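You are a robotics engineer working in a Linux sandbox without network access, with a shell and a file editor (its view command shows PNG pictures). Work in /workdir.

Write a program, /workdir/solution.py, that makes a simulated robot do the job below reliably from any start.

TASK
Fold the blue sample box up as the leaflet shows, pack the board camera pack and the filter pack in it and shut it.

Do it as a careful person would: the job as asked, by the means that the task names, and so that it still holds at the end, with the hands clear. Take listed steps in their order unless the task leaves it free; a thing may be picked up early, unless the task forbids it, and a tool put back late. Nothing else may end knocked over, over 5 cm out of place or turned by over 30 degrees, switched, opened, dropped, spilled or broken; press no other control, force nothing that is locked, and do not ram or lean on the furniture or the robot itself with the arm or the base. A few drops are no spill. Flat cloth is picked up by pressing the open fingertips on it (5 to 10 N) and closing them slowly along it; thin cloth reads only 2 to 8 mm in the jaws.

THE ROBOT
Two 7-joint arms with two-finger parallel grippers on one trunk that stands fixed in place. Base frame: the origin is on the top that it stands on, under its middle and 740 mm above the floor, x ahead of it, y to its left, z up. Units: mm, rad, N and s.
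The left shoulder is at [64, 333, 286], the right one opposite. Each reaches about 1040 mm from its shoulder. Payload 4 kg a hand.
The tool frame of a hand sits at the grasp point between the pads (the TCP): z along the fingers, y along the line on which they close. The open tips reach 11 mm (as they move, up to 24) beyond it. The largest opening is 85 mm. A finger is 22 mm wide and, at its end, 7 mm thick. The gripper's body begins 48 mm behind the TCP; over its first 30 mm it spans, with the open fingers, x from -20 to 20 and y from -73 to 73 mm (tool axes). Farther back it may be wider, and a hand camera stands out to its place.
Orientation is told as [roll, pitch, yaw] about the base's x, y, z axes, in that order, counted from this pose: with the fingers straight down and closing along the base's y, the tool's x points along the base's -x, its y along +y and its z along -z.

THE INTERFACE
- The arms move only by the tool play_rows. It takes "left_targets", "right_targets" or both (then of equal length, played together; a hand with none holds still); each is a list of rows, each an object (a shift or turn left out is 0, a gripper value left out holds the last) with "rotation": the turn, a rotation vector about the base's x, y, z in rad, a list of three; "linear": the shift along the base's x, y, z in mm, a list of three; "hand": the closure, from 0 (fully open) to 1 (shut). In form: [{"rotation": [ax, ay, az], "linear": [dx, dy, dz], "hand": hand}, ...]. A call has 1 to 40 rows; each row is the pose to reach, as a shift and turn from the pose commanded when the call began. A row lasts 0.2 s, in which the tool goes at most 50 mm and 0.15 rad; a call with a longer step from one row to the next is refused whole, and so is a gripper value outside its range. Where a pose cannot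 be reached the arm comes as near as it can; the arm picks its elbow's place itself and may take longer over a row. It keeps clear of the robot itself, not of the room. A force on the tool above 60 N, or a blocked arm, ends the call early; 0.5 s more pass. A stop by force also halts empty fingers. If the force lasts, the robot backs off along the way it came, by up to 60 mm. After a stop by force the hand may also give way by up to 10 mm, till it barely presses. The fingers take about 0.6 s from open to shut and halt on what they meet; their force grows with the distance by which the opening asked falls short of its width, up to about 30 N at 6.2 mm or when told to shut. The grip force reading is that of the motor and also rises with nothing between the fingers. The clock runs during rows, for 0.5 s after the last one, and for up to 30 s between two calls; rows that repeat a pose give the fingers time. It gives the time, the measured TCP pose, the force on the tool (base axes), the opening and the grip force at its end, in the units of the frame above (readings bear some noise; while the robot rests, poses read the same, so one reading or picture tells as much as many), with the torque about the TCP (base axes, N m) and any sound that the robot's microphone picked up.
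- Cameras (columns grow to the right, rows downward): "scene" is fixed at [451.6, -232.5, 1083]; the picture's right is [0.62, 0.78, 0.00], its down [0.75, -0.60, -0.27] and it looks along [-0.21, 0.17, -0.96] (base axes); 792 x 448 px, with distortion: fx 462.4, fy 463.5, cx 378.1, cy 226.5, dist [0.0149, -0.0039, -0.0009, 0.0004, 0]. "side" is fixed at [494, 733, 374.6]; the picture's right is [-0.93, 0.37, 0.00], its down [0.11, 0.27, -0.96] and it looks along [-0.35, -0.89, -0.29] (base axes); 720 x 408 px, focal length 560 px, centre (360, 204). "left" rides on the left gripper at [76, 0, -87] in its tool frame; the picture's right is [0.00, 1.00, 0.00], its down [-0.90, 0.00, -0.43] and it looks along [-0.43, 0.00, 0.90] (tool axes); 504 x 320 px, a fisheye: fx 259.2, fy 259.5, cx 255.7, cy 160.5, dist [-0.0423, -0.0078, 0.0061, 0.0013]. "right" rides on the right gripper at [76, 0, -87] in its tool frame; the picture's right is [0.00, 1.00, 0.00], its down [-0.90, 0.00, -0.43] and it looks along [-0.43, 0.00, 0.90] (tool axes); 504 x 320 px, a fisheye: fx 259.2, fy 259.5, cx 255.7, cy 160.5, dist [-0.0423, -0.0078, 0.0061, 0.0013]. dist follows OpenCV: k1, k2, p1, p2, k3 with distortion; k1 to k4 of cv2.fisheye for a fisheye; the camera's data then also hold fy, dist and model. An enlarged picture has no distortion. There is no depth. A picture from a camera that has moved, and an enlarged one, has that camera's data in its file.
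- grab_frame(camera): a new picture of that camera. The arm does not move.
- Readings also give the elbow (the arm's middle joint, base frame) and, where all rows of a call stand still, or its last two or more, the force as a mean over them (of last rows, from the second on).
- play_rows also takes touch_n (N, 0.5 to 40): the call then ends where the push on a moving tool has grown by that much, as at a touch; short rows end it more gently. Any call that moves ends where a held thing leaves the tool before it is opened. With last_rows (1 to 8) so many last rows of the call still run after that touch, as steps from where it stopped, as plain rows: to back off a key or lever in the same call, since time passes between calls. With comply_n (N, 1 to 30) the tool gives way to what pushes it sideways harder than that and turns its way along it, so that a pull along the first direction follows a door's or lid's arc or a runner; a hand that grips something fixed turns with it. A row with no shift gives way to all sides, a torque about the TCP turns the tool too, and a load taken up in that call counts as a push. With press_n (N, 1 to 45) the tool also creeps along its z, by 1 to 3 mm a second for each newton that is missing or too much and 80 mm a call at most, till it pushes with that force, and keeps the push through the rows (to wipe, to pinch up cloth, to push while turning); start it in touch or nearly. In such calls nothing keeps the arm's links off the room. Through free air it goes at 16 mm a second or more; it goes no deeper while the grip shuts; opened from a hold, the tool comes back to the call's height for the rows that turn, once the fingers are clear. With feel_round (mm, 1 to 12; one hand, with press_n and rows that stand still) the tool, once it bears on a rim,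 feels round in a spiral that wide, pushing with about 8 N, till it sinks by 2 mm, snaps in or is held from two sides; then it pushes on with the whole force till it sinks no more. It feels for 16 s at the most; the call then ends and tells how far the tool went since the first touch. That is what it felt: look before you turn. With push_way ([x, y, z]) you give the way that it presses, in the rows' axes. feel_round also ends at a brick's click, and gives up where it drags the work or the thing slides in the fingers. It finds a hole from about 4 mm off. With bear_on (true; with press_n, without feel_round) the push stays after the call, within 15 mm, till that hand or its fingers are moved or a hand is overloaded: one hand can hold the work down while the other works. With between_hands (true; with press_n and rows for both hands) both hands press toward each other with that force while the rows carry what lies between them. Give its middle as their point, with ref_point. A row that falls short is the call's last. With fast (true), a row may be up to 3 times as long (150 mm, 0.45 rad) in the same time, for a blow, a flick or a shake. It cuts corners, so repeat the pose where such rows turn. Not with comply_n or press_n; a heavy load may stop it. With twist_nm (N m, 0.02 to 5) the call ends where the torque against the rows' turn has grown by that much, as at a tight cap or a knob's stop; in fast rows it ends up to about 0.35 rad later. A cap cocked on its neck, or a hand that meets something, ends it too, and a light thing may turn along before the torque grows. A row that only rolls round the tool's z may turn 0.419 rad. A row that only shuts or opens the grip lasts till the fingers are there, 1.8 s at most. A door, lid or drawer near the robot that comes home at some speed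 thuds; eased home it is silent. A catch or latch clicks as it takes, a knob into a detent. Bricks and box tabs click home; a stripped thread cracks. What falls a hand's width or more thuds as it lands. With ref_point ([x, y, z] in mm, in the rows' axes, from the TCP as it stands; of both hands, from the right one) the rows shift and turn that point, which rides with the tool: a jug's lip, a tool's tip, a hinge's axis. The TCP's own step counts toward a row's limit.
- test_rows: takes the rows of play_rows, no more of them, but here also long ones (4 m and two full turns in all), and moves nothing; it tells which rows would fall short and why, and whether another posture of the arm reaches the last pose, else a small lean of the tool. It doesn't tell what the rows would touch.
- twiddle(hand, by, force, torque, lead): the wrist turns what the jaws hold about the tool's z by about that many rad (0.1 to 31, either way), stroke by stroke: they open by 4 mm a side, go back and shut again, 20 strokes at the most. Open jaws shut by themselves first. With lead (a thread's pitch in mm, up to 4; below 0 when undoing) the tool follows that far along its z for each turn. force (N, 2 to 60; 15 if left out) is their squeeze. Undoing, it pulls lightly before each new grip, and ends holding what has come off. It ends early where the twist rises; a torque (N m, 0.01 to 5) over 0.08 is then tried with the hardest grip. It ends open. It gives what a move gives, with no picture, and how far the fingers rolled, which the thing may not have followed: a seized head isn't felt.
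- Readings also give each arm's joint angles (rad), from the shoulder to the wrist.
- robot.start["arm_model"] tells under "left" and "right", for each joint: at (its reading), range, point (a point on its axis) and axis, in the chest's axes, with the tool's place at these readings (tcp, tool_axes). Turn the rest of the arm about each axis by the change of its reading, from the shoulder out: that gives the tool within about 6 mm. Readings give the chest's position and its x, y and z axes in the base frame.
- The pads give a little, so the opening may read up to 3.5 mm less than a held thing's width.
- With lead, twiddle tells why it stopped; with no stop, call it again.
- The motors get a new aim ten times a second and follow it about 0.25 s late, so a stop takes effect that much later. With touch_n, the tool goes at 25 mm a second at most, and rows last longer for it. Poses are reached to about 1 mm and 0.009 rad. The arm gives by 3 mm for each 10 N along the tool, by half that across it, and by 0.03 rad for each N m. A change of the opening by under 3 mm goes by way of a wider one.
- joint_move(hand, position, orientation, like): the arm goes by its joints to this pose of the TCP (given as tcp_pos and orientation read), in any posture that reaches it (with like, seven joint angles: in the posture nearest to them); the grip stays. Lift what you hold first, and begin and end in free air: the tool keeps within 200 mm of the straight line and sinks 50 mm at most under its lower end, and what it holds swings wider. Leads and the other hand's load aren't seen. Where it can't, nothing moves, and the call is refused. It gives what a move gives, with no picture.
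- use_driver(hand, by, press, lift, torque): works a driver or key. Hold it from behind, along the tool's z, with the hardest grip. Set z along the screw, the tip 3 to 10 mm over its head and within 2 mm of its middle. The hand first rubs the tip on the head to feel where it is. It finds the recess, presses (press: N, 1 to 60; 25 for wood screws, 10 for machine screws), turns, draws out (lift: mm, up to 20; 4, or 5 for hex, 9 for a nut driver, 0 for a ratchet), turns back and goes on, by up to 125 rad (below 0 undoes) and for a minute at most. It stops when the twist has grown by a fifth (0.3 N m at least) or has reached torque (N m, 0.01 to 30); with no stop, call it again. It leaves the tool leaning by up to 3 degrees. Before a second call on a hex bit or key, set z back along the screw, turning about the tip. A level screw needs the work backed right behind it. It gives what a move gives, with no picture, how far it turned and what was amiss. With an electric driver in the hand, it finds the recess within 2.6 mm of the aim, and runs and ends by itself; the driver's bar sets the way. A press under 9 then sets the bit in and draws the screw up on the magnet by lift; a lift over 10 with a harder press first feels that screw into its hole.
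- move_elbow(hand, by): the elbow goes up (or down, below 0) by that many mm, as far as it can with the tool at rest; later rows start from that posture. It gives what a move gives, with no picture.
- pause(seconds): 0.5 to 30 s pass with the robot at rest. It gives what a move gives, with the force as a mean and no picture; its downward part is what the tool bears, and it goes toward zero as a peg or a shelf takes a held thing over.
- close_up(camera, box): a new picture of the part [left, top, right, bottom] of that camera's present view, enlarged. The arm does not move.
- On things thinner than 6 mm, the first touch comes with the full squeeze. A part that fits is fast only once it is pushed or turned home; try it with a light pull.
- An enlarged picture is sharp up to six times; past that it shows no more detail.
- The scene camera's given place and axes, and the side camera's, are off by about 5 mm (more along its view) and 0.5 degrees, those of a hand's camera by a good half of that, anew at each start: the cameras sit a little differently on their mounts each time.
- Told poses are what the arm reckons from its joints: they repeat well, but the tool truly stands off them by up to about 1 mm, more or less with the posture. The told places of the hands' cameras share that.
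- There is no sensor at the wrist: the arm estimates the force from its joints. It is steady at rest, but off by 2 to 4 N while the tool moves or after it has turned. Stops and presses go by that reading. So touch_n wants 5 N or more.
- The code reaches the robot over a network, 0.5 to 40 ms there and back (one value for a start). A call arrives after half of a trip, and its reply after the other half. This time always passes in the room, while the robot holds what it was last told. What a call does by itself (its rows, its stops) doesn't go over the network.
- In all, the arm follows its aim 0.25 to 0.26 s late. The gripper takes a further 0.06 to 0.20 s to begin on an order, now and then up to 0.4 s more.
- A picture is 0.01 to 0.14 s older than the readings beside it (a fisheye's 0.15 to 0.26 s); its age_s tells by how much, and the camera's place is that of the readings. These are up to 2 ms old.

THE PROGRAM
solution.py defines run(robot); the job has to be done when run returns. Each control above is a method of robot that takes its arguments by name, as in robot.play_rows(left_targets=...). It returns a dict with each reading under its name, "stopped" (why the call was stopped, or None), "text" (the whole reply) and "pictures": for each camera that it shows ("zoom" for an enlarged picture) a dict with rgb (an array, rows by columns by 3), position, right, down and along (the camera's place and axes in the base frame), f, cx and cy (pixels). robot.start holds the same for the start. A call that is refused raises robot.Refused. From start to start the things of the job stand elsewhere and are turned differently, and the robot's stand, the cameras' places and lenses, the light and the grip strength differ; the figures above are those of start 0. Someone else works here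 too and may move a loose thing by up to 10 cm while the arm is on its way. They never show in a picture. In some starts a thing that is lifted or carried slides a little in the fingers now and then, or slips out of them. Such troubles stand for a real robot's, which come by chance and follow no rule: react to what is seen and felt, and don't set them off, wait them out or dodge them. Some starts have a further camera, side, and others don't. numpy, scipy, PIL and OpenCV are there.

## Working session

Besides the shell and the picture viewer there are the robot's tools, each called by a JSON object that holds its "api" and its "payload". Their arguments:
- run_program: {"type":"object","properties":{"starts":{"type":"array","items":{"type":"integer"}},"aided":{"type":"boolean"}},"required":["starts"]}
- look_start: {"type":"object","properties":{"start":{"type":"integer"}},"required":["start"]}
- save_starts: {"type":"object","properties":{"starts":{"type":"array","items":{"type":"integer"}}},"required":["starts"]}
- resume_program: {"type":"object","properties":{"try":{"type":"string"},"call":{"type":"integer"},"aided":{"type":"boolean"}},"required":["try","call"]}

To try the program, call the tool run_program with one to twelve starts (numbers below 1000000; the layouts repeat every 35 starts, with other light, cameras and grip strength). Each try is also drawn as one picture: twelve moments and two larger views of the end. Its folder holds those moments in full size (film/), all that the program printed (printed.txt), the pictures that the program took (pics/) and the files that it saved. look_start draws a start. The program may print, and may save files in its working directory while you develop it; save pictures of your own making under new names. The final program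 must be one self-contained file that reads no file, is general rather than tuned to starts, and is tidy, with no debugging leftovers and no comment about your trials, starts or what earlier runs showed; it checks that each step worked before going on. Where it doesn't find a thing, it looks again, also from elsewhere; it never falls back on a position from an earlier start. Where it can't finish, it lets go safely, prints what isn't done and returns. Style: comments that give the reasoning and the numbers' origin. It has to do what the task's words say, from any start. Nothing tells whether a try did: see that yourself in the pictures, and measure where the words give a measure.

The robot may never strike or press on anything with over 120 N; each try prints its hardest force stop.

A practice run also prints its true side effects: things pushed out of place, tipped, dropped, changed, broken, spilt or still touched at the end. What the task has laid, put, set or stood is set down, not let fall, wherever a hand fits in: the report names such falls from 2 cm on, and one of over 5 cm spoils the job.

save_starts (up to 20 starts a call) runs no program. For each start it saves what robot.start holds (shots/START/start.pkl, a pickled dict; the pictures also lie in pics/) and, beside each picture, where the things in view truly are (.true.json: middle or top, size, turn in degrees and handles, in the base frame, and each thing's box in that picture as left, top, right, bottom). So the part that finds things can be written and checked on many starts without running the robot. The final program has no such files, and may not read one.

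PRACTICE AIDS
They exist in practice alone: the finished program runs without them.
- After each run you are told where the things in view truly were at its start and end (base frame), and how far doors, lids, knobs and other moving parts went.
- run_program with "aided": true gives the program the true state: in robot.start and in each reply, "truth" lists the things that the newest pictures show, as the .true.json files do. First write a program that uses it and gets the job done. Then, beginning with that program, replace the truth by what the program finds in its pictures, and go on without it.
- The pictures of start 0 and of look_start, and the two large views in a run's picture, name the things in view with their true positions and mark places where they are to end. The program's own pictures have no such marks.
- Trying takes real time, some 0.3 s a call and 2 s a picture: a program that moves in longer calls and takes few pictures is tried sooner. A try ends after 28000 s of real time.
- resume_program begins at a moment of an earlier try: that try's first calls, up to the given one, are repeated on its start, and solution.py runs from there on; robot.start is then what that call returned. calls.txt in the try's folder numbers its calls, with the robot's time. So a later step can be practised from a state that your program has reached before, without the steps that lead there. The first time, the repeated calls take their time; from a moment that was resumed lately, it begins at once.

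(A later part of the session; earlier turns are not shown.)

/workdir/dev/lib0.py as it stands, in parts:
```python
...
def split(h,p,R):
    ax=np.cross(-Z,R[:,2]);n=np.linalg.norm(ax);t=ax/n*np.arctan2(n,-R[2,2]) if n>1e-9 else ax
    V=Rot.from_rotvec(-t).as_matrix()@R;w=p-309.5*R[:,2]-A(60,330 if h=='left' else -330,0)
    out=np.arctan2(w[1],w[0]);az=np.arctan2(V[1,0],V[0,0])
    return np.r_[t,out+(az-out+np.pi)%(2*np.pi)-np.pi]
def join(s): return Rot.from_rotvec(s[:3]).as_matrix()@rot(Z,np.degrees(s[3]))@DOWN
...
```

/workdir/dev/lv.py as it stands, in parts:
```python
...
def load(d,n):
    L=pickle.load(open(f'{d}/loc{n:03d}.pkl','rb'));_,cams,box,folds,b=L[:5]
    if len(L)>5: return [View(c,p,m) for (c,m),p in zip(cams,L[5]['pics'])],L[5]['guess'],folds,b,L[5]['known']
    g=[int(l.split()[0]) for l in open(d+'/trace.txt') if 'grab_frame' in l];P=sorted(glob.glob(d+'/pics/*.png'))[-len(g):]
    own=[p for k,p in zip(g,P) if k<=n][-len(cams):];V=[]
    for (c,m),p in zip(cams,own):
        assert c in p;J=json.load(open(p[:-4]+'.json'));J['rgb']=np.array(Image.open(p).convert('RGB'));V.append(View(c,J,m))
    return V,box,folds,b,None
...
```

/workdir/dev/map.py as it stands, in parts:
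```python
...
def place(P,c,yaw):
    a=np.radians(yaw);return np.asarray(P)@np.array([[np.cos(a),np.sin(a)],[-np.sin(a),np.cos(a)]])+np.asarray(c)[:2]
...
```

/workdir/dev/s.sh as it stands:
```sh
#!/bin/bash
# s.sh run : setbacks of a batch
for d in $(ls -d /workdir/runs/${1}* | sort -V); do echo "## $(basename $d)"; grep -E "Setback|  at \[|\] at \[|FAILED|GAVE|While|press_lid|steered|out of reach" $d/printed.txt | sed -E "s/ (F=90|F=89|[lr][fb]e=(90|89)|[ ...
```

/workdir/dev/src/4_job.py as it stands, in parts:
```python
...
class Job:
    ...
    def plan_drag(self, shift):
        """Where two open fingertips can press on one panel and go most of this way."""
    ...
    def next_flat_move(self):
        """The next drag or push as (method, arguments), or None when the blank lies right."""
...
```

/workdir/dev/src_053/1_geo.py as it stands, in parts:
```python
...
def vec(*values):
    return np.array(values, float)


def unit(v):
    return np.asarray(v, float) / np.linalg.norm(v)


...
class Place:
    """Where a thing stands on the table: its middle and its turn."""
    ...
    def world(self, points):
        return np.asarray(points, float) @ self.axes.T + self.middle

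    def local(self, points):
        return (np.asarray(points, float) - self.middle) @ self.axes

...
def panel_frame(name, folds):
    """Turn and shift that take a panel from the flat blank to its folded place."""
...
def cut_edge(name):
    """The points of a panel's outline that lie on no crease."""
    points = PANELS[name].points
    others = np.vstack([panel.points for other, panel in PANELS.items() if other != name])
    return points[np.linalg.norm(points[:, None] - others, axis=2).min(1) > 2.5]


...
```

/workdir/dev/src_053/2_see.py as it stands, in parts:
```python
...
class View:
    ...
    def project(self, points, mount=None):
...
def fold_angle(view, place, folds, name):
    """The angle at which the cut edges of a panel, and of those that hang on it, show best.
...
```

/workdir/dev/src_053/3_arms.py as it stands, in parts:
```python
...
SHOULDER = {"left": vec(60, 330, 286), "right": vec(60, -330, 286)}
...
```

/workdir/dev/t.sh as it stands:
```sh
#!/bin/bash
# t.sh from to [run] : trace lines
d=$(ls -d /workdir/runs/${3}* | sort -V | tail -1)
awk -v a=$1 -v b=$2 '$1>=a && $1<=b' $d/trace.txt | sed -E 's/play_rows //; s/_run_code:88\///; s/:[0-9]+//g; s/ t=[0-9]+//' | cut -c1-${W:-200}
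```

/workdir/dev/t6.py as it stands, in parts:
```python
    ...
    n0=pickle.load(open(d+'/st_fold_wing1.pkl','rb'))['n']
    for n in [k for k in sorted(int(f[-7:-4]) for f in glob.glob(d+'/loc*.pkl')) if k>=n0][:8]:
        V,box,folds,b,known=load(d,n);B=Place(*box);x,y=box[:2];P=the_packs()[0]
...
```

```bash
cd /workdir/dev; N=14 W=190 ./s.sh 054 | grep -v -E "steered|press_lid"; tail -22 ../runs/054_start13/printed.txt | cut -c1-220
```

```text
## 054_start13
   [235] >> R-oor row 33 (row 33: joint 1 at its end (1 is at the shoulder); short by 7.0 mm and 0.0 rad)
Setback: the right hand cannot reach its place
  [235] at [pack_in:1646, lay_in:1619, move:701, move_both:697] t=500 L(360 421 245) F(-0 1 1) o85 R(248 -54 105) F(7 -1 2) o48 box(248 0 2)90,0 B=84 rt=80 ri=99 lt=80 li=99 lw=1
   [237] >> R-oor row 1 (row 1: joint 1 at its end (1 is at the shoulder); short by 9.0 mm and 0.0 rad)
While backing off, the right hand cannot reach its place
Setback: the board camera pack has been moved
  [250] at [pack_in:1645, pick:1085] t=531 L(297 -53 133) F(0 -1 -0) o78 R(360 -419 245) F(0 1 -1) o85 box(250 -3 2)90,0 B=84 rt=80 lt=81 li=99 lw=1
Setback: the board camera pack has been moved
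  [266] at [pack_in:1645, pick:1085] t=556 L(297 -53 132) F(1 -0 0) o78 R(361 -420 245) F(-1 1 -1) o85 box(250 -3 2)90,0 B=84 rt=80 lt=81 li=99 lw=1
Setback: the board camera pack has been moved
  [281] at [pack_in:1645, pick:1085] t=581 L(297 -55 132) F(1 -0 -0) o78 R(361 -419 245) F(-2 0 0) o85 box(250 -3 2)90,0 B=84 rt=80 lt=81 li=99 lw=1
Setback: the board camera pack has been moved
  [296] at [pack_in:1645, pick:1085] t=606 L(298 -54 132) F(-1 -0 1) o78 R(360 -420 245) F(-0 1 0) o85 box(250 -3 2)90,0 B=84 rt=80 lt=81 li=99 lw=1
GAVE UP
## 054_start15
Setback: the left hand did not feel the table
  [54] at [raise_flat_front:1811, raise_front:1332, lift_front_edge:1309, touch:719] t=112 L(294 6 10) F(0 0 6) o86 R(173 -50 28) F(-0 -6 42) o0 box(207 -18 2)76,0 
Setback: the left hand did not get hold of a wall of the box
  [92] at [raise_flat_front:1811, raise_front:1340, grasp_wall:884, grasp:713] t=173 L(273 30 61) F(1 -0 0) o0 R(172 -48 28) F(-2 -4 42) o0 box(205 -16 2)78,0 F=4
## 054_start16
Setback: a wing sprang back too far
  [331] at [fold_wing:1707, check_folds:963] t=682 L(298 125 56) F(-0 -0 -1) o10 R(320 -150 246) F(1 1 -0) o85 box(264 40 2)90,0 B=87 rt=79 ri=102 lt=81 li=98 L=-1 rw=92
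## 054_start17
Setback: the right hand did not get hold of the board camera pack
  [224] at [pack_in:1645, pick:1093, grasp:713] t=466 L(360 419 245) F(2 3 2) o85 R(228 -379 29) F(-2 0 -0) o0 box(249 -1 2)90,0 B=86 rt=83 lt=82 li=98 rw=1 lw=1
## 054_start18
Setback: a wing sprang back too far
  [307] at [fold_wing:1707, check_folds:963] t=646 L(297 125 56) F(-1 1 0) o10 R(320 -151 245) F(-1 0 -0) o85 box(266 39 2)90,0 B=86 rt=78 ri=102 lt=81 li=99 L=-1 rw=91
## 054_start19
Setback: a move was stopped: stopped in row 3 (left hand): the force on the tool passed its limit at 60 N (the readings are from after the stop); the commanded pose is now the measured one
  [60] at [raise_flat_front:1810, square_up:1293, drag:1202, shift:704, move:701, move_both:694] t=130 L(129 61 21) F(-0 2 4) o70 R(360 -420 245) F(-2 -1 -2) o85 box(135 61 2)81,0 
Setback: a move was stopped: stopped in row 3 (left hand): the force on the tool passed its limit at 60 N (the readings are from after the stop); the commanded pose is now the measured one
  [72] at [raise_flat_front:1810, square_up:1293, drag:1202, shift:704, move:701, move_both:694] t=150 L(154 41 19) F(2 2 0) o70 R(359 -420 245) F(-2 -1 -2) o85 box(150 49 2)80,0 
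## 054_start21
## 054_start22
## 054_start24
Setback: a wing sprang back too far
  [321] at [fold_wing:1707, check_folds:963] t=652 L(297 125 57) F(1 -1 -2) o10 R(320 -149 245) F(0 -0 -1) o85 box(266 41 2)90,0 B=87 rt=81 ri=99 lt=82 li=97 L=-1 rw=94
## 054_start25
Setback: the left hand did not get hold of a wall of the box
  [99] at [raise_flat_front:1811, raise_front:1340, grasp_wall:884, grasp:713] t=204 L(255 51 60) F(0 0 0) o0 R(193 -60 28) F(-2 -2 42) o0 box(210 -17 2)99,0 F=3
## 054_start29
## 054_start34
Setback: the left hand did not get hold of a wall of the box
  [84] at [raise_flat_front:1811, raise_front:1340, grasp_wall:884, grasp:713] t=167 L(273 69 60) F(1 -1 2) o0 R(191 -28 28) F(-4 -3 42) o0 box(216 10 2)88,0 F=2
  [259] spot board  False  ('(257 -50 13)', -6.0)
  [264] spot board  True (255 -49 -6) ('(257 -50 13)', -6.0)
  [266] spot board  False  ('(257 -50 13)', -6.0)
Setback: the board camera pack has been moved
  [266] at ['pack_in:1645', 'pick:1085'] t=556 L(297 -53 132) F(1 -0 0) o78 R(361 -420 245) F(-1 1 -1) o85 box(250 -3 2)90,0 F=90 B=84 rfe=90 lfe=90 lbe=89 rt=80 lo=90 lt=81 li=99 lw=1
  [274] locate True (248.5 -3.7 89.7) err(-1.5 -0.7 -0.3) f45
  [274] spot board  False  ('(257 -50 13)', -6.0)
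  [274] spot board  False  ('(257 -50 13)', -6.0)
  [279] spot board  True (255 -49 -6) ('(257 -50 13)', -6.0)
  [281] spot board  False  ('(257 -50 13)', -6.0)
Setback: the board camera pack has been moved
  [281] at ['pack_in:1645', 'pick:1085'] t=581 L(297 -55 132) F(1 -0 -0) o78 R(361 -419 245) F(-2 0 0) o85 box(250 -3 2)90,0 F=90 B=84 rfe=90 lfe=90 lbe=89 rt=80 lo=90 lt=81 li=99 lw=1
  [289] locate True (248.7 -3.6 89.6) err(-1.3 -0.6 -0.4) f45
  [289] spot board  False  ('(257 -50 13)', -6.0)
  [289] spot board  False  ('(257 -50 13)', -6.0)
  [294] spot board  True (255 -49 -6) ('(257 -50 13)', -6.0)
  [296] spot board  False  ('(257 -50 13)', -6.0)
Setback: the board camera pack has been moved
  [296] at ['pack_in:1645', 'pick:1085'] t=606 L(298 -54 132) F(-1 -0 1) o78 R(360 -420 245) F(-0 1 0) o85 box(250 -3 2)90,0 F=90 B=84 rfe=90 lfe=90 lbe=89 rt=80 lo=90 lt=81 li=99 lw=1
GAVE UP
[302] END real1366 t=613 L(360 422 244) F(-2 0 -1) o85 R(360 -420 245) F(-1 2 -1) o85 box(250 -3 2)90,0 rfe=90 lfe=90 rbe=89 lbe=89 ro=90 rt=80 ri=99 lo=90 lt=81 li=99 rw=1 lw=1
                                                                                                                                                                                                                            
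```

View /workdir/runs/054_start13/film.png

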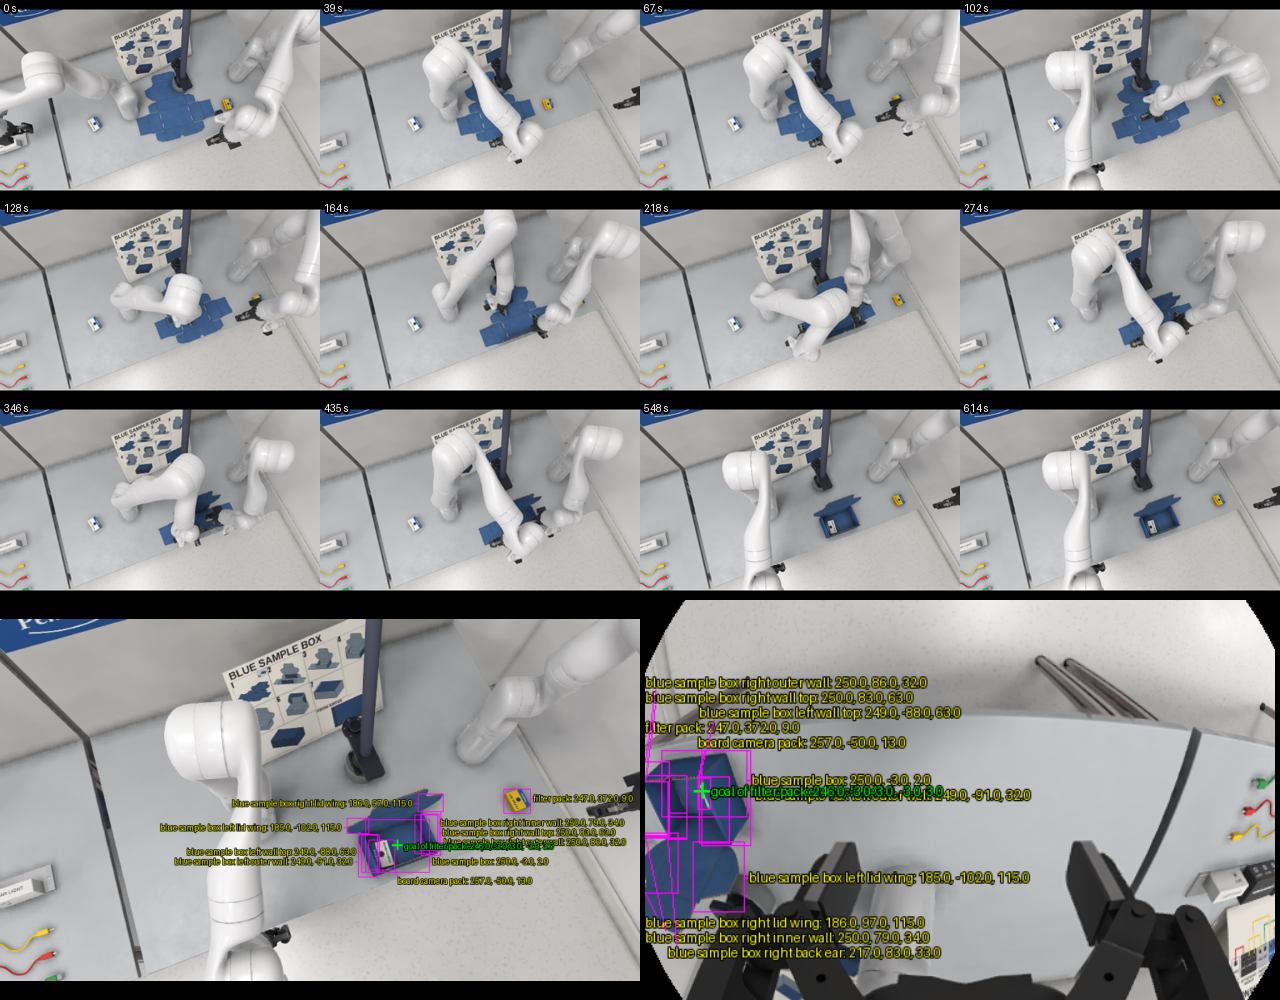

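```bash
cd /workdir/dev; cat > sw.py <<'E'
import re,sys,glob
for s in sys.argv[2:]:
    print('#',s);p=None
    for l in open(f'/workdir/runs/{sys.argv[1]}_start{s}/trace.txt'):
        d=dict(re.findall(r' (rt|ri|lt|li)=(-?\d+)',l))
        if not d: continue
        k={a:int(b) for a,b in d.items()};ch={a:b for a,b in k.items() if p is None or abs(b-p.get(a,-99))>=1.5}
        if ch:
            w=l.split();H=re.findall(r'([LR])\(([^)]*)\) F\(([^)]*)\) o(\d+)',l);h=H[0] if any(a[0]=='r' for a in ch) else H[1]
            print(w[0],re.sub(r':\d+','',w[2] if w[1]=='play_rows' else w[1]).split('/',1)[-1],h,' '.join(f'{a}={b}' for a,b in k.items() if a[0] in {c[0] for c in ch}));p={**(p or {}),**{a:k[a] for a in ch}}
E
python3 sw.py 054 16 18 | grep -E "^#|r[ti]="; for s in 16 18; do grep -E "heard|seen \('wing" ../runs/054_start$s/printed.txt; done;  grep -E "seen \('wing" ../runs/054_start*/printed.txt | sed 's/.*start//; s/\/printed.txt//' | tr '\n' ' '
```

```text
# 16
190 fold_side/bend_side ('L', '259 267 31', '0 -0 0', '50') rt=1 ri=1
191 fold_side/bend_side ('L', '259 122 137', '1 1 0', '50') rt=8 ri=7
192 fold_side/bend_side ('L', '260 92 87', '1 -1 6', '50') rt=64 ri=32
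193 fold_side/bend_side ('L', '260 92 80', '1 -1 6', '50') rt=68 ri=54
194 pause ('L', '260 91 78', '0 1 5', '50') rt=72 ri=52
195 fold_side/roll_side ('L', '259 66 54', '2 -1 3', '50') rt=76 ri=54
196 fold_side/roll_side ('L', '260 83 39', '1 -2 -1', '17') rt=74 ri=98
197 fold_side/roll_side ('L', '260 85 40', '1 -1 -2', '9') rt=70 ri=110
198 fold_side/roll_side ('L', '260 85 37', '1 -0 11', '9') rt=73 ri=107
202 fold_side/seat_side ('L', '256 83 90', '-0 -1 13', '0') rt=80 ri=99
224 fold_side/roll_side ('L', '265 85 56', '1 -2 -1', '10') rt=80 ri=101 lt=77 li=93
333 let_go/set_jaws ('L', '298 125 56', '-1 -1 -1', '34') rt=78 ri=101
# 18
181 fold_side/bend_side ('L', '259 267 30', '-1 1 1', '50') rt=1 ri=1
182 fold_side/bend_side ('L', '260 121 136', '-1 2 1', '50') rt=7 ri=6
183 fold_side/bend_side ('L', '260 92 87', '-3 -0 5', '50') rt=64 ri=33
184 fold_side/bend_side ('L', '260 92 79', '-0 1 6', '51') rt=68 ri=52
185 pause ('L', '260 92 78', '1 1 4', '50') rt=70 ri=51
186 fold_side/roll_side ('L', '260 66 54', '-2 0 1', '50') rt=75 ri=54
187 fold_side/roll_side ('L', '260 76 43', '-1 1 1', '30') rt=77 ri=79
188 fold_side/roll_side ('L', '260 83 38', '-1 -1 1', '15') rt=72 ri=102
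189 fold_side/roll_side ('L', '260 85 40', '-1 2 -2', '9') rt=69 ri=111
190 fold_side/roll_side ('L', '260 84 38', '-2 2 12', '9') rt=72 ri=108
194 fold_side/seat_side ('L', '256 82 90', '-2 1 13', '0') rt=80 ri=99
207 fold_side/crease_side ('L', '264 -6 162', '1 -0 0', '10') rt=80 ri=101
225 let_go/set_jaws ('L', '264 85 57', '2 1 -1', '34') rt=78 ri=101
318 grasp/set_jaws ('L', '296 124 57', '-0 1 0', '10') rt=77 ri=103
   [203] >> heard: click, click
   [226] >> heard: click, click
  seen ('wing', 1) 96
  seen ('wing', -1) 64
  seen ('wing', -1) 100
  seen ('wing', -1) 104
   [194] >> heard: click, click
   [219] >> heard: click, click
  seen ('wing', 1) 88
  seen ('wing', -1) 60
  seen ('wing', -1) 60
  seen ('wing', -1) 92
15:  seen ('wing', 1) 92 15:  seen ('wing', -1) 92 16:  seen ('wing', 1) 96 16:  seen ('wing', -1) 64 16:  seen ('wing', -1) 100 16:  seen ('wing', -1) 104 17:  seen ('wing', 1) 96 17:  seen ('wing', -1) 92 18:  seen ('wing', 1) 88 18:  seen ('wing', -1) 60 18:  seen ('wing', -1) 60 18:  seen ('wing', -1) 92 19:  seen ('wing', 1) 92 19:  seen ('wing', -1) 92 21:  seen ('wing', 1) 100 21:  seen ('wing', -1) 100 22:  seen ('wing', 1) 100 22:  seen ('wing', -1) 100 24:  seen ('wing', 1) 100 24:  seen ('wing', -1) 64 24:  seen ('wing', -1) 64 24:  seen ('wing', -1) 104 25:  seen ('wing', 1) 92 25:  seen ('wing', -1) 100 29:  seen ('wing', 1) 100 29:  seen ('wing', -1) 92 34:  seen ('wing', 1) 92 34:  seen ('wing', -1) 96 
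```

```bash
cd /workdir/dev; for s in 13 15 25 34 17 19 29 21 22 24 16 18; do echo "## $s"; grep -E "lift_front_edge" ../runs/054_start$s/trace.txt | sed -E 's/play_rows //; s/:[0-9]+//g; s/ t=[0-9]+//; s/R\([^)]*\) F\([^)]*\) o[0-9]+//; s/^([0-9]+) [^ ]+/\1/; s/box\(([0-9]+) [^)]*\)([0-9]+),0/b\1,\2/; s/ o8[456]//; s/  */ /g' | grep -v -E "L\([0-9]+ -?[0-9]+ 2[12]\)" | cut -c1-60 | paste -sd'|' | cut -c1-560; done; sed -n 222,238p ../runs/054_start13/joints.txt | sed -E 's/L\([^)]*\)e\([^)]*\)//'; W=150 ./t.sh 228 241 054_start13 | sed -E 's/L\([^)]*\) F\([^)]*\) o[0-9]+//; s/box.*//'
```

```text
## 13
64 L(291 37 11) F(-0 1 4) b211,90 |65 L(290 37 13) F(-3 1 1) b211,90 |66 L(284 37 14) F(3 -0 0) b211,90 |67 L(283 37 14) F(11 3 -1) b211,90 F=2|68 L(267 38 54) F(9 2 -1) b210,91 F=42|69 L(292 38 53) F(1 -0 -1) b210,91 F=15
## 15
54 L(294 6 10) F(0 0 6) b207,76 |81 L(295 6 11) F(1 1 2) b207,76 |82 L(295 7 13) F(0 1 0) b207,76 |83 L(289 8 14) F(2 -0 0) b207,76 |84 L(287 9 14) F(11 -0 0) b206,77 F=2|85 L(266 14 52) F(1 1 -0) b205,77 F=4|86 L(296 6 52) F(-0 -0 -0) b205,77 F=4|130 L(268 22 14) F(0 0 3) b181,78 F=4|131 L(262 24 14) F(2 1 0) b181,78 F=5|132 L(259 26 15) F(14 2 -0) b179,79 F=6|133 L(242 29 51) F(8 1 0) b179,79 F=45|134 L(267 23 50) F(-1 -0 -1) b179,79 F=18
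## 25
89 L(285 38 14) F(-0 -1 1) b211,99 |90 L(277 37 13) F(0 1 2) b211,99 |91 L(276 37 14) F(10 3 0) b211,99 |92 L(257 34 52) F(0 1 -0) b210,99 F=3|93 L(286 38 52) F(-2 -0 -0) b210,99 F=3|138 L(272 50 13) F(-2 -1 0) b200,100 F=3|139 L(264 48 13) F(1 1 1) b200,100 F=3|140 L(263 48 13) F(11 6 0) b200,101 F=3|141 L(247 45 51) F(8 6 3) b199,101 F=43|142 L(272 50 50) F(-0 2 0) b199,101 F=16
## 34
74 L(300 51 14) F(1 -0 2) b217,87 |75 L(292 51 14) F(2 1 -1) b217,87 |76 L(292 51 14) F(10 0 -2) b217,88 |77 L(270 52 53) F(4 -1 0) b216,88 F=1|78 L(301 50 52) F(1 0 0) b216,88 F=1|118 L(279 46 14) F(-0 2 -1) b196,88 F=2|119 L(271 46 14) F(3 -1 1) b196,88 F=2|120 L(269 47 14) F(13 2 1) b195,88 F=3|121 L(253 48 52) F(9 -0 4) b195,89 F=42|122 L(278 45 51) F(0 -1 1) b195,89 F=16
## 17
53 L(293 46 12) F(-1 -1 3) b214,90 |54 L(293 46 14) F(-1 0 1) b214,90 |55 L(287 45 14) F(3 0 0) b214,90 |56 L(286 45 14) F(10 2 0) b214,90 F=1|57 L(269 46 55) F(8 2 2) b214,90 F=41|58 L(295 45 54) F(1 2 1) b214,90 F=15
## 19
102 L(267 39 14) F(2 1 3) b178,76 |103 L(261 40 14) F(2 -0 1) b178,76 |104 L(259 42 14) F(12 2 -1) b177,77 F=2|105 L(244 46 52) F(10 3 4) b176,77 F=40|106 L(266 40 50) F(-4 2 -1) b176,77 F=15
## 29
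69 L(281 67 14) F(-0 0 1) b207,96 |70 L(274 67 14) F(1 -0 -0) b207,96 |71 L(274 67 13) F(10 3 -1) b207,96 |72 L(257 65 54) F(9 3 2) b206,97 F=42|73 L(282 67 54) F(0 -1 -1) b206,97 F=16
## 21
73 L(292 36 14) F(-2 -1 0) b210,86 |74 L(285 36 13) F(3 -1 -1) b210,86 |75 L(284 36 13) F(11 0 -1) b210,86 |76 L(268 38 53) F(11 1 1) b209,87 F=41|77 L(294 36 52) F(1 -2 1) b209,87 F=15
## 22
78 L(300 46 14) F(-0 -1 1) b214,83 |79 L(292 48 14) F(0 -1 -0) b214,83 |80 L(291 48 14) F(10 -0 -0) b214,83 F=1|81 L(275 51 53) F(8 2 2) b213,83 F=42|82 L(301 47 52) F(-4 1 -0) b213,83 F=16
## 24
77 L(280 43 14) F(-2 -0 1) b213,104 |78 L(273 42 14) F(2 1 2) b213,104 |79 L(272 42 14) F(11 4 0) b213,104 |80 L(257 38 53) F(10 3 1) b212,104 F=41|81 L(281 44 52) F(2 0 -1) b212,104 F=15
## 16
74 L(291 34 14) F(-2 0 0) b211,92 |75 L(282 33 14) F(1 -0 2) b211,92 |76 L(282 33 14) F(10 2 -2) b211,92 |77 L(266 34 52) F(8 1 2) b210,92 F=40|78 L(292 34 51) F(-0 -1 -0) b210,92 F=15
## 18
65 L(292 49 13) F(-0 -0 1) b210,87 |66 L(284 49 13) F(2 2 1) b210,87 |67 L(284 49 13) F(9 1 1) b210,87 |68 L(263 51 52) F(-1 2 0) b209,88 F=12|69 L(293 49 52) F(-1 1 0) b209,88 F=12
222 seat_side/see_through  R(56 25 19 119 -22 50 -22)e(166 -182 665)
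223 set_jaws/pack_in  R(56 25 19 119 -22 50 -22)e(166 -181 665)
224 let_go/see_through  R(56 25 19 119 -22 50 -22)e(166 -181 665)
225 wait_at/measure  R(50 12 25 107 -10 72 -22)e(122 -265 697)
226 look/pack_in  R(50 12 25 107 -10 72 -22)e(122 -265 697)
227 look/pack_in  R(50 12 25 107 -10 72 -22)e(122 -265 697)
228 wait_at/pick  R(50 12 25 107 -10 72 -22)e(122 -265 697)
229 raise_elbow/rest  R(50 12 25 107 -10 72 -22)e(122 -265 697)
230 pick/see_through  R(2 -40 100 134 27 50 -87)e(-203 -352 614)
231 look/pack_in  R(2 -40 100 134 27 50 -87)e(-203 -352 614)
232 pick/see_through  R(17 -44 119 141 41 33 -97)e(-213 -429 591)
233 reach_in/pack_in  R(26 -46 131 144 50 22 -103)e(-203 -476 580)
234 set_jaws/pick  R(26 -46 131 144 50 22 -103)e(-203 -476 581)
235 lay_in/see_through  R(175 -69 91 114 52 75 -104)e(451 -350 441)
236 raise_elbow/rest  R(175 -69 91 114 52 75 -104)e(451 -349 441)
237 shift/back_off  R(176 -73 91 115 56 76 -106)e(460 -349 415)
238 wait_at/measure  R(156 -59 71 108 44 95 -93)e(391 -463 509)
228 pick/rest/wait_at  R(320 -150 245) F(3 -0 -1) o85 
229 move_elbow rest/wait_at/raise_elbow  R(320 -150 245) F(3 -1 -1) o85 
230 see_through/pack_in/pick  R(20 -543 133) F(-5 0 -2) o78 
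231 grab_frame pack_in/pick/look  R(20 -543 133) F(-5 0 -2) o78 
232 see_through/pack_in/pick  R(45 -536 62) F(-4 -0 -2) o78 
233 pack_in/pick/reach_in  R(55 -533 29) F(2 0 2) o78 
234 pick/grasp/set_jaws  R(55 -533 30) F(1 0 2) o48 
235 see_through/pack_in/lay_in  R(248 -54 105) F(7 -1 2) o48 
236 move_elbow rest/wait_at/raise_elbow  R(248 -54 105) F(7 -0 2) o48 
237 back_off/withdraw/shift  R(250 -55 88) F(-0 1 3) o48 
238 measure/hover/wait_at  R(320 -150 244) F(-2 0 -0) o85 
239 measure/hover/wait_at  R(400 -420 244) F(0 1 0) o85 
240 joint_move hover/wait_at/reset_posture  R(400 -420 245) F(1 0 -1) o85 
241 measure/hover/wait_at  R(321 -150 245) F(-1 0 -2) o85 
```

```bash
cd /workdir/dev
sed -n 1,25p mock.py; for s in 16 18 24; do grep -E "check_folds/measure/look" ../runs/054_start$s/trace.txt | tail -2 | sed -E 's/.*box/box/' ; done; W=170 ./t.sh 55 74 054_start19 | grep -E "drag"; grep locate ../runs/054_start19/printed.txt | head -12
```

```text
import glob,sys,pickle,traceback,collections
for f in sorted(glob.glob('src/*.py')):
    if f.endswith('5_fold.py'): continue
src=''.join(open(f).read() for f in sorted(glob.glob('src/*.py')));open('/tmp/sol.py','w').write(src);exec(compile(src,'/tmp/sol.py','exec'))
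from map import truth
from ik import Arm
np.set_printoptions(precision=0,suppress=True,linewidth=200)
class Mock:
    class Refused(Exception): pass
    def __init__(s,n):
        s.start=pickle.load(open(f'/workdir/shots/{n}/start.pkl','rb'));s.P={h:(np.array(s.start[h+'_tcp_pos']),Arms.LEVEL.copy()) for h in SHOULDER};s.t=0;s.n=0;s.worst={};s.o={'left':85,'right':85};s.hh={};s.A={h:Arm(s.start['arm_model'][h]) for h in SHOULDER};s.q={h:np.array(s.start[h+'_joint angles']) for h in SHOULDER};s.ev=[];s.stage=''
    def rep(s,text='',stopped=None):
        s.n+=1;o={'text':text,'stopped':stopped,'time_s':s.t}
        for h,(p,R) in s.P.items(): o[h+'_tcp_pos']=p;o[h+'_orientation']=Rotation.from_matrix(R@Arms.LEVEL).as_euler('xyz');o[h+'_opening']=9 if s.stage=='fold_side' else 85;o[h+'_joint angles']=s.q[h];o[h+'_ft_force']=[0,0,0]
        return o
    def pause(s,seconds): s.t+=seconds;return s.rep()
    def joint_move(s,hand,position,orientation,like): s.P[hand]=(np.array(position),Rotation.from_euler('xyz',orientation).as_matrix()@Arms.LEVEL);s.q[hand]=s.A[hand].elbow_up(s.A[hand].solve(np.array(like),*s.P[hand]));s.t+=7;s.ev.append(f'JM{hand[0]}@{s.stage}');return s.rep()
    def move_elbow(s,hand,by): s.q[hand]=s.A[hand].elbow_up(s.q[hand]);s.t+=2;s.ev.append('e');return s.rep()
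    def play_rows(s,**k):
        st=[x for x in traceback.extract_stack() if x.filename=='/tmp/sol.py' and x.name not in('play','move','move_both','shift','touch','set_jaws','grasp','press','pin','let_go','rise','grasp_wall','ease','hover','rest')];w=st[-1].name if st else '?'
        rows={h:k[h+'_targets'] for h in SHOULDER if h+'_targets' in k};P0=dict(s.P);N=len(next(iter(rows.values())));assert N<=40
        early='touch_n' in k and w not in('reach_in','lay_in','put_aside','press_lid')
        for i in range(N):
            for h in rows:
                r=rows[h][i];f=.5 if early else 1;new=(P0[h][0]+f*np.array(r['linear']),Rotation.from_rotvec(r['rotation']).as_matrix()@P0[h][1])
57 square_up/drag/approach L(114 72 29) F(2 0 -0) o70 R(360 -420 245) F(-3 -2 -2) o85 box(122 69 2)82,0 
59 raise_flat_front/square_up/drag L(115 71 20) F(-2 3 15) o71 R(360 -420 245) F(-3 -2 -2) o85 box(122 69 2)82,0 
60 square_up/drag/shift L(129 61 21) F(-0 2 4) o70 R(360 -420 245) F(-2 -1 -2) o85 box(135 61 2)81,0 
69 square_up/drag/approach L(133 61 27) F(-2 2 1) o70 R(359 -420 245) F(-2 -2 -2) o85 box(135 61 2)81,0 
71 raise_flat_front/square_up/drag L(133 61 18) F(-1 -0 15) o71 R(359 -420 245) F(-2 -2 -1) o85 box(135 61 2)81,0 
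72 square_up/drag/shift L(154 41 19) F(2 2 0) o70 R(359 -420 245) F(-2 -1 -2) o85 box(150 49 2)80,0 
  [10] locate True (155.0 27.1 57.6) err(-1.0 1.1 -0.4) f481
  [45] locate True (155.1 26.8 57.6) err(-0.9 0.8 -0.4) f210
  [55] locate True (121.1 69.8 82.1) err(-0.9 0.8 0.1) f209
  [67] locate True (133.8 62.4 81.0) err(-1.2 1.4 -0.0) f215
  [79] locate True (149.4 51.0 79.9) err(-0.6 2.0 -0.1) f215
  [89] locate True (177.1 14.9 76.5) err(-0.9 0.9 0.5) f228
  [95] locate True (178.3 14.3 76.0) err(0.3 0.3 0.0) f426
  [100] locate True (178.1 14.6 76.0) err(0.1 0.6 0.0) f99
  [117] locate True (261.0 3.2 89.3) err(2.0 1.2 -0.7) f56
  [138] locate True (229.3 3.1 89.6) err(2.3 1.1 -0.4) f23
  [140] locate True (229.4 0.0 89.7) err(1.4 1.0 -0.3) f15
  [161] locate True (229.5 0.5 89.7) err(0.5 1.5 -0.3) f36
```

```bash
cd /workdir/dev; cat > dr.py <<'E'
import glob,re,pickle,sys
src=''.join(open(f).read() for f in sorted(glob.glob('src/*.py')));exec(src)
np.set_printoptions(precision=0,suppress=True,linewidth=200)
class R: start={h+k:v for h in SHOULDER for k,v in(('_tcp_pos',[0,0,0]),('_orientation',[0,0,0]))}
for d in sorted(glob.glob('/workdir/runs/05[34]_*')):
    S=pickle.load(open(d+'/st_raise_flat_front.pkl','rb'));L=open(d+'/trace.txt').read().splitlines();P=open(d+'/printed.txt').read()
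    for i,l in enumerate(L):
        if re.search(r'square_up:\d+/drag:\d+/approach',l):
            n=int(l.split()[0]);f=[x for x in sorted(glob.glob(d+'/loc*.pkl')) if int(x[-7:-4])<n][-1];b=pickle.load(open(f,'rb'))[2]
            j=Job(R);j.box=Place(*b);j.leaflet_ahead=S['la'];j.table=S['more']['table']
            for k,q in zip(j.packs,S['packs']): k.place=Place(*q)
            j.retries=len([1 for m in re.finditer(r'\[(\d+)\] at \[.raise_flat',P) if int(m.group(1))<n]) if '054' in d else 0
            mv=j.next_flat_move()
            if mv is None or mv[0]!=j.drag: continue
            sh=mv[1][0];sh=sh*min(1,170/np.linalg.norm(sh));h,st,stroke=j.plan_drag(sh*1.2)
            ev=[m.group(2)[:45] for m in re.finditer(r'\[(\d+)\] >> stopped in (.*)',P) if n<int(m.group(1))<=n+4]
            lean=np.degrees(np.arccos(-st[1][2,2]));u=unit(stroke)
            ux=unit(st[1][:,0]*vec(1,1,0))
            F=[re.findall(r'F\(([^)]*)\) o(\d+)',x)[h=='right'] for x in L[i+3:i+4]]
            print(d[-11:].replace('_start',' '),n,h[0],f'lean{lean:.0f} len{np.linalg.norm(stroke):.0f} x{u@ux:+.1f} y{u@st[1][:,1]:+.1f}',j.box.local(st[0]+st[1][:,2]*17)[:2],F[0],'FORCE' if any('force' in e for e in ev) else 'left' if ev else '')
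E
python3 dr.py; for s in 16 18 24; do grep -E "check_folds" ../runs/054_start$s/trace.txt | grep grab | tail -2 | sed -E 's/.*box/box/; s/ (F|[lr][fb]e|[lr][oti])=[0-9]+//g' ; done
```

```text
/053 1 48 l lean0 len204 x+0.3 y+1.0 [0. 0.] ('0 1 3', '71') left
/053 1 59 l lean0 len102 x+0.1 y+1.0 [0. 0.] ('0 -6 14', '72') left
/053 1 69 l lean0 len33 x+0.0 y+1.0 [0. 0.] ('-1 -5 11', '72') left
053 11 32 l lean0 len71 x+0.1 y+1.0 [0. 0.] ('1 -5 16', '74') left
053 12 32 l lean0 len120 x-0.7 y-0.7 [0. 0.] ('1 1 2', '70') left
053 12 53 l lean0 len49 x+0.9 y+0.4 [0. 0.] ('-4 2 11', '72') left
053 13 32 l lean0 len129 x-0.3 y+1.0 [0. 0.] ('-0 2 2', '70') left
053 13 43 l lean0 len40 x-0.2 y+1.0 [0. 0.] ('-2 3 3', '71') left
053 14 32 l lean0 len88 x+0.4 y+0.9 [0. 0.] ('-0 -1 1', '71') left
053 15 32 l lean0 len112 x+0.1 y+1.0 [0. 0.] ('-1 -3 11', '71') left
053 15 42 l lean0 len42 x+0.0 y+1.0 [0. 0.] ('-0 -4 13', '72') left
053 23 32 l lean0 len158 x-0.5 y-0.8 [ -0. 167.] ('3 -4 12', '72') left
053 23 52 r lean15 len76 x+0.6 y+0.8 [ -0. 156.] ('-5 -1 11', '72') left
053 23 82 r lean0 len150 x-0.1 y+1.0 [119.  -0.] ('0 -0 1', '70') left
053 23 103 r lean0 len113 x-0.2 y+1.0 [119.   0.] ('-3 4 14', '72') left
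053 23 123 r lean0 len155 x+0.6 y+0.8 [0. 0.] ('-0 1 3', '70') left
053 23 144 l lean0 len86 x+0.8 y+0.7 [0. 0.] ('2 -1 2', '70') left
053 26 32 l lean0 len157 x-0.7 y-0.7 [  0. 167.] ('-1 2 3', '72') left
053 26 53 l lean0 len82 x-0.3 y-1.0 [-0. 85.] ('-1 -6 14', '71') left
053 26 74 l lean0 len204 x+0.1 y+1.0 [-119.    0.] ('-1 -8 14', '72') left
053 26 96 l lean0 len141 x-0.3 y-1.0 [-119.    0.] ('-2 -4 15', '72') left
053 26 118 l lean0 len102 x-0.2 y-1.0 [-119.   -0.] ('-3 -3 14', '71') left
053 26 140 l lean0 len177 x+0.5 y-0.9 [0. 0.] ('-4 -1 6', '72') left
053 26 152 l lean0 len48 x-0.0 y-1.0 [0. 0.] ('0 -1 0', '70') left
053 31 32 r lean0 len141 x-0.4 y+0.9 [ -0. 167.] ('1 5 16', '72') left
053 31 52 l lean15 len135 x+1.0 y+0.3 [174.  -0.] ('0 -1 1', '70') left
053 31 73 r lean0 len188 x-0.2 y+1.0 [119.  -0.] ('-2 7 14', '72') left
053 31 93 r lean0 len144 x-0.3 y+0.9 [119.  -0.] ('0 -1 4', '70') left
053 31 114 r lean0 len101 x-0.1 y+1.0 [119.  -0.] ('-4 5 15', '72') left
053 31 135 r lean0 len189 x+0.4 y+0.9 [0. 0.] ('-0 1 4', '70') left
053 31 146 l lean0 len64 x+0.1 y+1.0 [0. 0.] ('-0 0 11', '71') left
053 33 42 l lean0 len204 x+0.6 y+0.8 [185.  -0.] ('1 1 2', '70') FORCE
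053 33 54 l lean0 len186 x+0.7 y+0.8 [185.  -0.] ('0 0 3', '70') left
053 33 85 r lean0 len204 x+0.1 y+1.0 [119.   0.] ('-1 2 3', '70') left
053 33 106 r lean30 len186 x+0.4 y-0.9 [195.   0.] ('1 0 -0', '70') left
053 33 127 r lean0 len141 x-0.3 y+1.0 [119.  -0.] ('-2 0 3', '70') left
053 33 148 r lean0 len104 x-0.2 y+1.0 [119.  -0.] ('2 -1 -0', '70') left
053 33 171 r lean0 len202 x+0.4 y+0.9 [0. 0.] ('-4 4 15', '72') left
053 33 181 l lean0 len80 x+0.2 y+1.0 [0. 0.] ('-0 0 3', '70') left
053 33 192 l lean0 len30 x+0.0 y+1.0 [0. 0.] ('0 -1 0', '74') left
/053 4 57 r lean0 len133 x-0.2 y-1.0 [0. 0.] ('-3 6 17', '72') left
/053 4 67 l lean0 len50 x-0.2 y-1.0 [0. 0.] ('-0 -0 0', '72') left
/053 8 42 l lean0 len111 x-0.9 y+0.4 [0. 0.] ('-1 -2 5', '71') left
054 13 32 l lean0 len128 x-0.3 y+1.0 [0. 0.] ('0 -1 2', '71') left
054 13 43 l lean0 len30 x-0.2 y+1.0 [0. 0.] ('-2 -4 12', '72') left
054 15 32 l leannan len112 x+0.1 y+1.0 [0. 0.] ('1 -1 4', '70') left
054 15 109 l lean0 len35 x-0.9 y-0.4 [0. 0.] ('3 -3 12', '72') left
054 16 32 l lean0 len125 x-0.2 y+1.0 [0. 0.] ('1 0 1', '70') left
054 16 53 l lean0 len88 x+0.8 y+0.6 [0. 0.] ('4 -3 12', '72') left
054 17 32 l lean15 len76 x+1.0 y+0.1 [ 0. 11.] ('-3 1 11', '72') left
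054 18 32 l lean0 len100 x+0.3 y-0.9 [0. 0.] ('1 -0 -1', '76') left
054 18 43 l lean0 len35 x+0.2 y-1.0 [0. 0.] ('-0 1 3', '69') left
054 19 57 l lean15 len136 x+0.9 y+0.5 [ 0. 11.] ('-0 2 4', '70') FORCE
054 19 69 l lean0 len105 x+0.8 y+0.6 [0. 0.] ('2 2 0', '70') FORCE
054 19 81 l lean0 len71 x+0.7 y+0.8 [0. 0.] ('-2 3 13', '71') left
054 21 32 l lean0 len112 x-0.6 y-0.8 [0. 0.] ('2 -6 11', '71') left
054 21 52 l lean0 len64 x+1.0 y+0.0 [0. 0.] ('3 0 8', '72') left
054 22 57 l lean0 len46 x+0.3 y-1.0 [0. 0.] ('3 5 15', '72') left
054 24 42 l lean0 len168 x-0.1 y+1.0 [0. 0.] ('-0 -0 3', '71') left
054 24 53 l lean0 len55 x-0.1 y+1.0 [0. 0.] ('2 -6 11', '72') left
054 25 42 l lean0 len204 x-0.0 y+1.0 [0. 0.] ('1 -0 6', '70') left
054 25 53 l lean0 len169 x-0.1 y+1.0 [0. 0.] ('-2 -0 4', '71') left
054 25 64 l lean0 len54 x-0.1 y+1.0 [0. 0.] ('2 -1 4', '71') left
054 25 114 l lean0 len29 x-0.5 y-0.9 [0. 0.] ('3 -3 11', '72') left
054 29 47 l lean0 len110 x+0.5 y+0.8 [0. 0.] ('-0 2 3', '70') left
054 34 32 l lean0 len101 x+0.1 y+1.0 [0. 0.] ('2 6 16', '72') left
054 34 52 l lean0 len90 x+0.8 y-0.6 [0. 0.] ('-1 -0 3', '70') left
054 34 97 l lean0 len29 x-0.9 y+0.4 [0. 0.] ('4 -2 15', '72') left
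box(264 40 2)90,0 B=87 L=-1 rw=92
box(264 40 2)90,0 B=87 L=-1 rw=92
box(266 39 2)90,0 B=86 L=-1 rw=91
box(267 39 2)90,0 B=86 L=-1 rw=91
box(266 41 2)90,0 B=87 L=-1 rw=94
box(266 40 2)90,0 B=87 L=-1 rw=94/workdir/dev/dr.py:17: RuntimeWarning: invalid value encountered in arccos
  lean=np.degrees(np.arccos(-st[1][2,2]));u=unit(stroke)
```

```bash
cd /workdir/dev; cat lv.py | head -20; ls ../runs/054_start18/loc3*.pkl ../runs/054_start24/loc3[12]*.pkl ../runs/054_start16/loc3[234]*.pkl ../runs/053_start8/loc30*
```

```text
# lv.py run [n,n..] : redo the locates of a run and draw them
import sys,glob,pickle,json,os
src=''.join(open(f).read() for f in sorted(glob.glob('/workdir/dev/src/*.py')));exec(src)
from PIL import Image
np.set_printoptions(precision=1,suppress=True,linewidth=200)
def load(d,n):
    L=pickle.load(open(f'{d}/loc{n:03d}.pkl','rb'));_,cams,box,folds,b=L[:5]
    if len(L)>5: return [View(c,p,m) for (c,m),p in zip(cams,L[5]['pics'])],L[5]['guess'],folds,b,L[5]['known']
    g=[int(l.split()[0]) for l in open(d+'/trace.txt') if 'grab_frame' in l];P=sorted(glob.glob(d+'/pics/*.png'))[-len(g):]
    own=[p for k,p in zip(g,P) if k<=n][-len(cams):];V=[]
    for (c,m),p in zip(cams,own):
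        assert c in p;J=json.load(open(p[:-4]+'.json'));J['rgb']=np.array(Image.open(p).convert('RGB'));V.append(View(c,J,m))
    return V,box,folds,b,None
def draw(v,place,folds,k=3):
    im=cv2.resize(np.uint8(np.clip(v.rgb*1.3,0,255)),None,fx=k,fy=k,interpolation=cv2.INTER_CUBIC)
    p,n,_=silhouette(v,place,folds);px=v.project(place.world(p))
    for q in px: cv2.circle(im,tuple(np.int32((q+.5)*k)),1,(255,0,0),-1)
    for q in find_edges(v,place,folds,4)[2]: cv2.circle(im,tuple(np.int32((q+.5)*k)),1,(0,255,0),-1)
    c=np.int32(np.clip(v.project(place.world(vec(0,20,30))),(110,80),(np.array(v.rgb.shape[1::-1])-(110,80)))*k)
    return im[c[1]-80*k:c[1]+80*k,c[0]-110*k:c[0]+110*k]
../runs/053_start8/loc303.pkl
../runs/054_start16/loc331.pkl
../runs/054_start16/loc339.pkl
../runs/054_start16/loc344.pkl
../runs/054_start18/loc307.pkl
../runs/054_start18/loc315.pkl
../runs/054_start18/loc320.pkl
../runs/054_start18/loc327.pkl
../runs/054_start18/loc329.pkl
../runs/054_start18/loc345.pkl
../runs/054_start18/loc359.pkl
../runs/054_start24/loc321.pkl
../runs/054_start24/loc329.pkl
```

```bash
cd /workdir/dev; cat > wg.py <<'E'
from lv import *
T=[]
for d,n,name in (('054_start18',307,('wing',-1)),('054_start24',321,('wing',-1)),('054_start16',331,('wing',-1)),('053_start8',303,('wing',1))):
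    V,box,folds,b,_=load('/workdir/runs/'+d,n);v=V[0];place=Place(*box);k=4
    im=cv2.resize(np.uint8(np.clip(v.rgb*1.5,0,255)),None,fx=k,fy=k,interpolation=cv2.INTER_CUBIC)
    for a,col in((60,(255,0,0)),(92,(0,255,0))):
        t,s=panel_frame(name,{**folds,name:a})
        for q in v.project(place.world(cut_edge(name)@t.T+s)): cv2.circle(im,tuple(np.int32((q+.5)*k)),2,col,-1)
    c=np.int32(v.project(place.world(vec(name[1]*70,40,110)))*k);c=np.clip(c,(240,200),np.array(im.shape[1::-1])-(240,200))
    T.append(im[c[1]-200:c[1]+200,c[0]-240:c[0]+240]);print(folds.get('back'),fold_angle(v,place,folds,name))
Image.fromarray(np.vstack([np.hstack(T[:2]),np.hstack(T[2:])])).save('a.png')
E
python3 wg.py
```

```text
86 60
86 64
86 64
86 64
```

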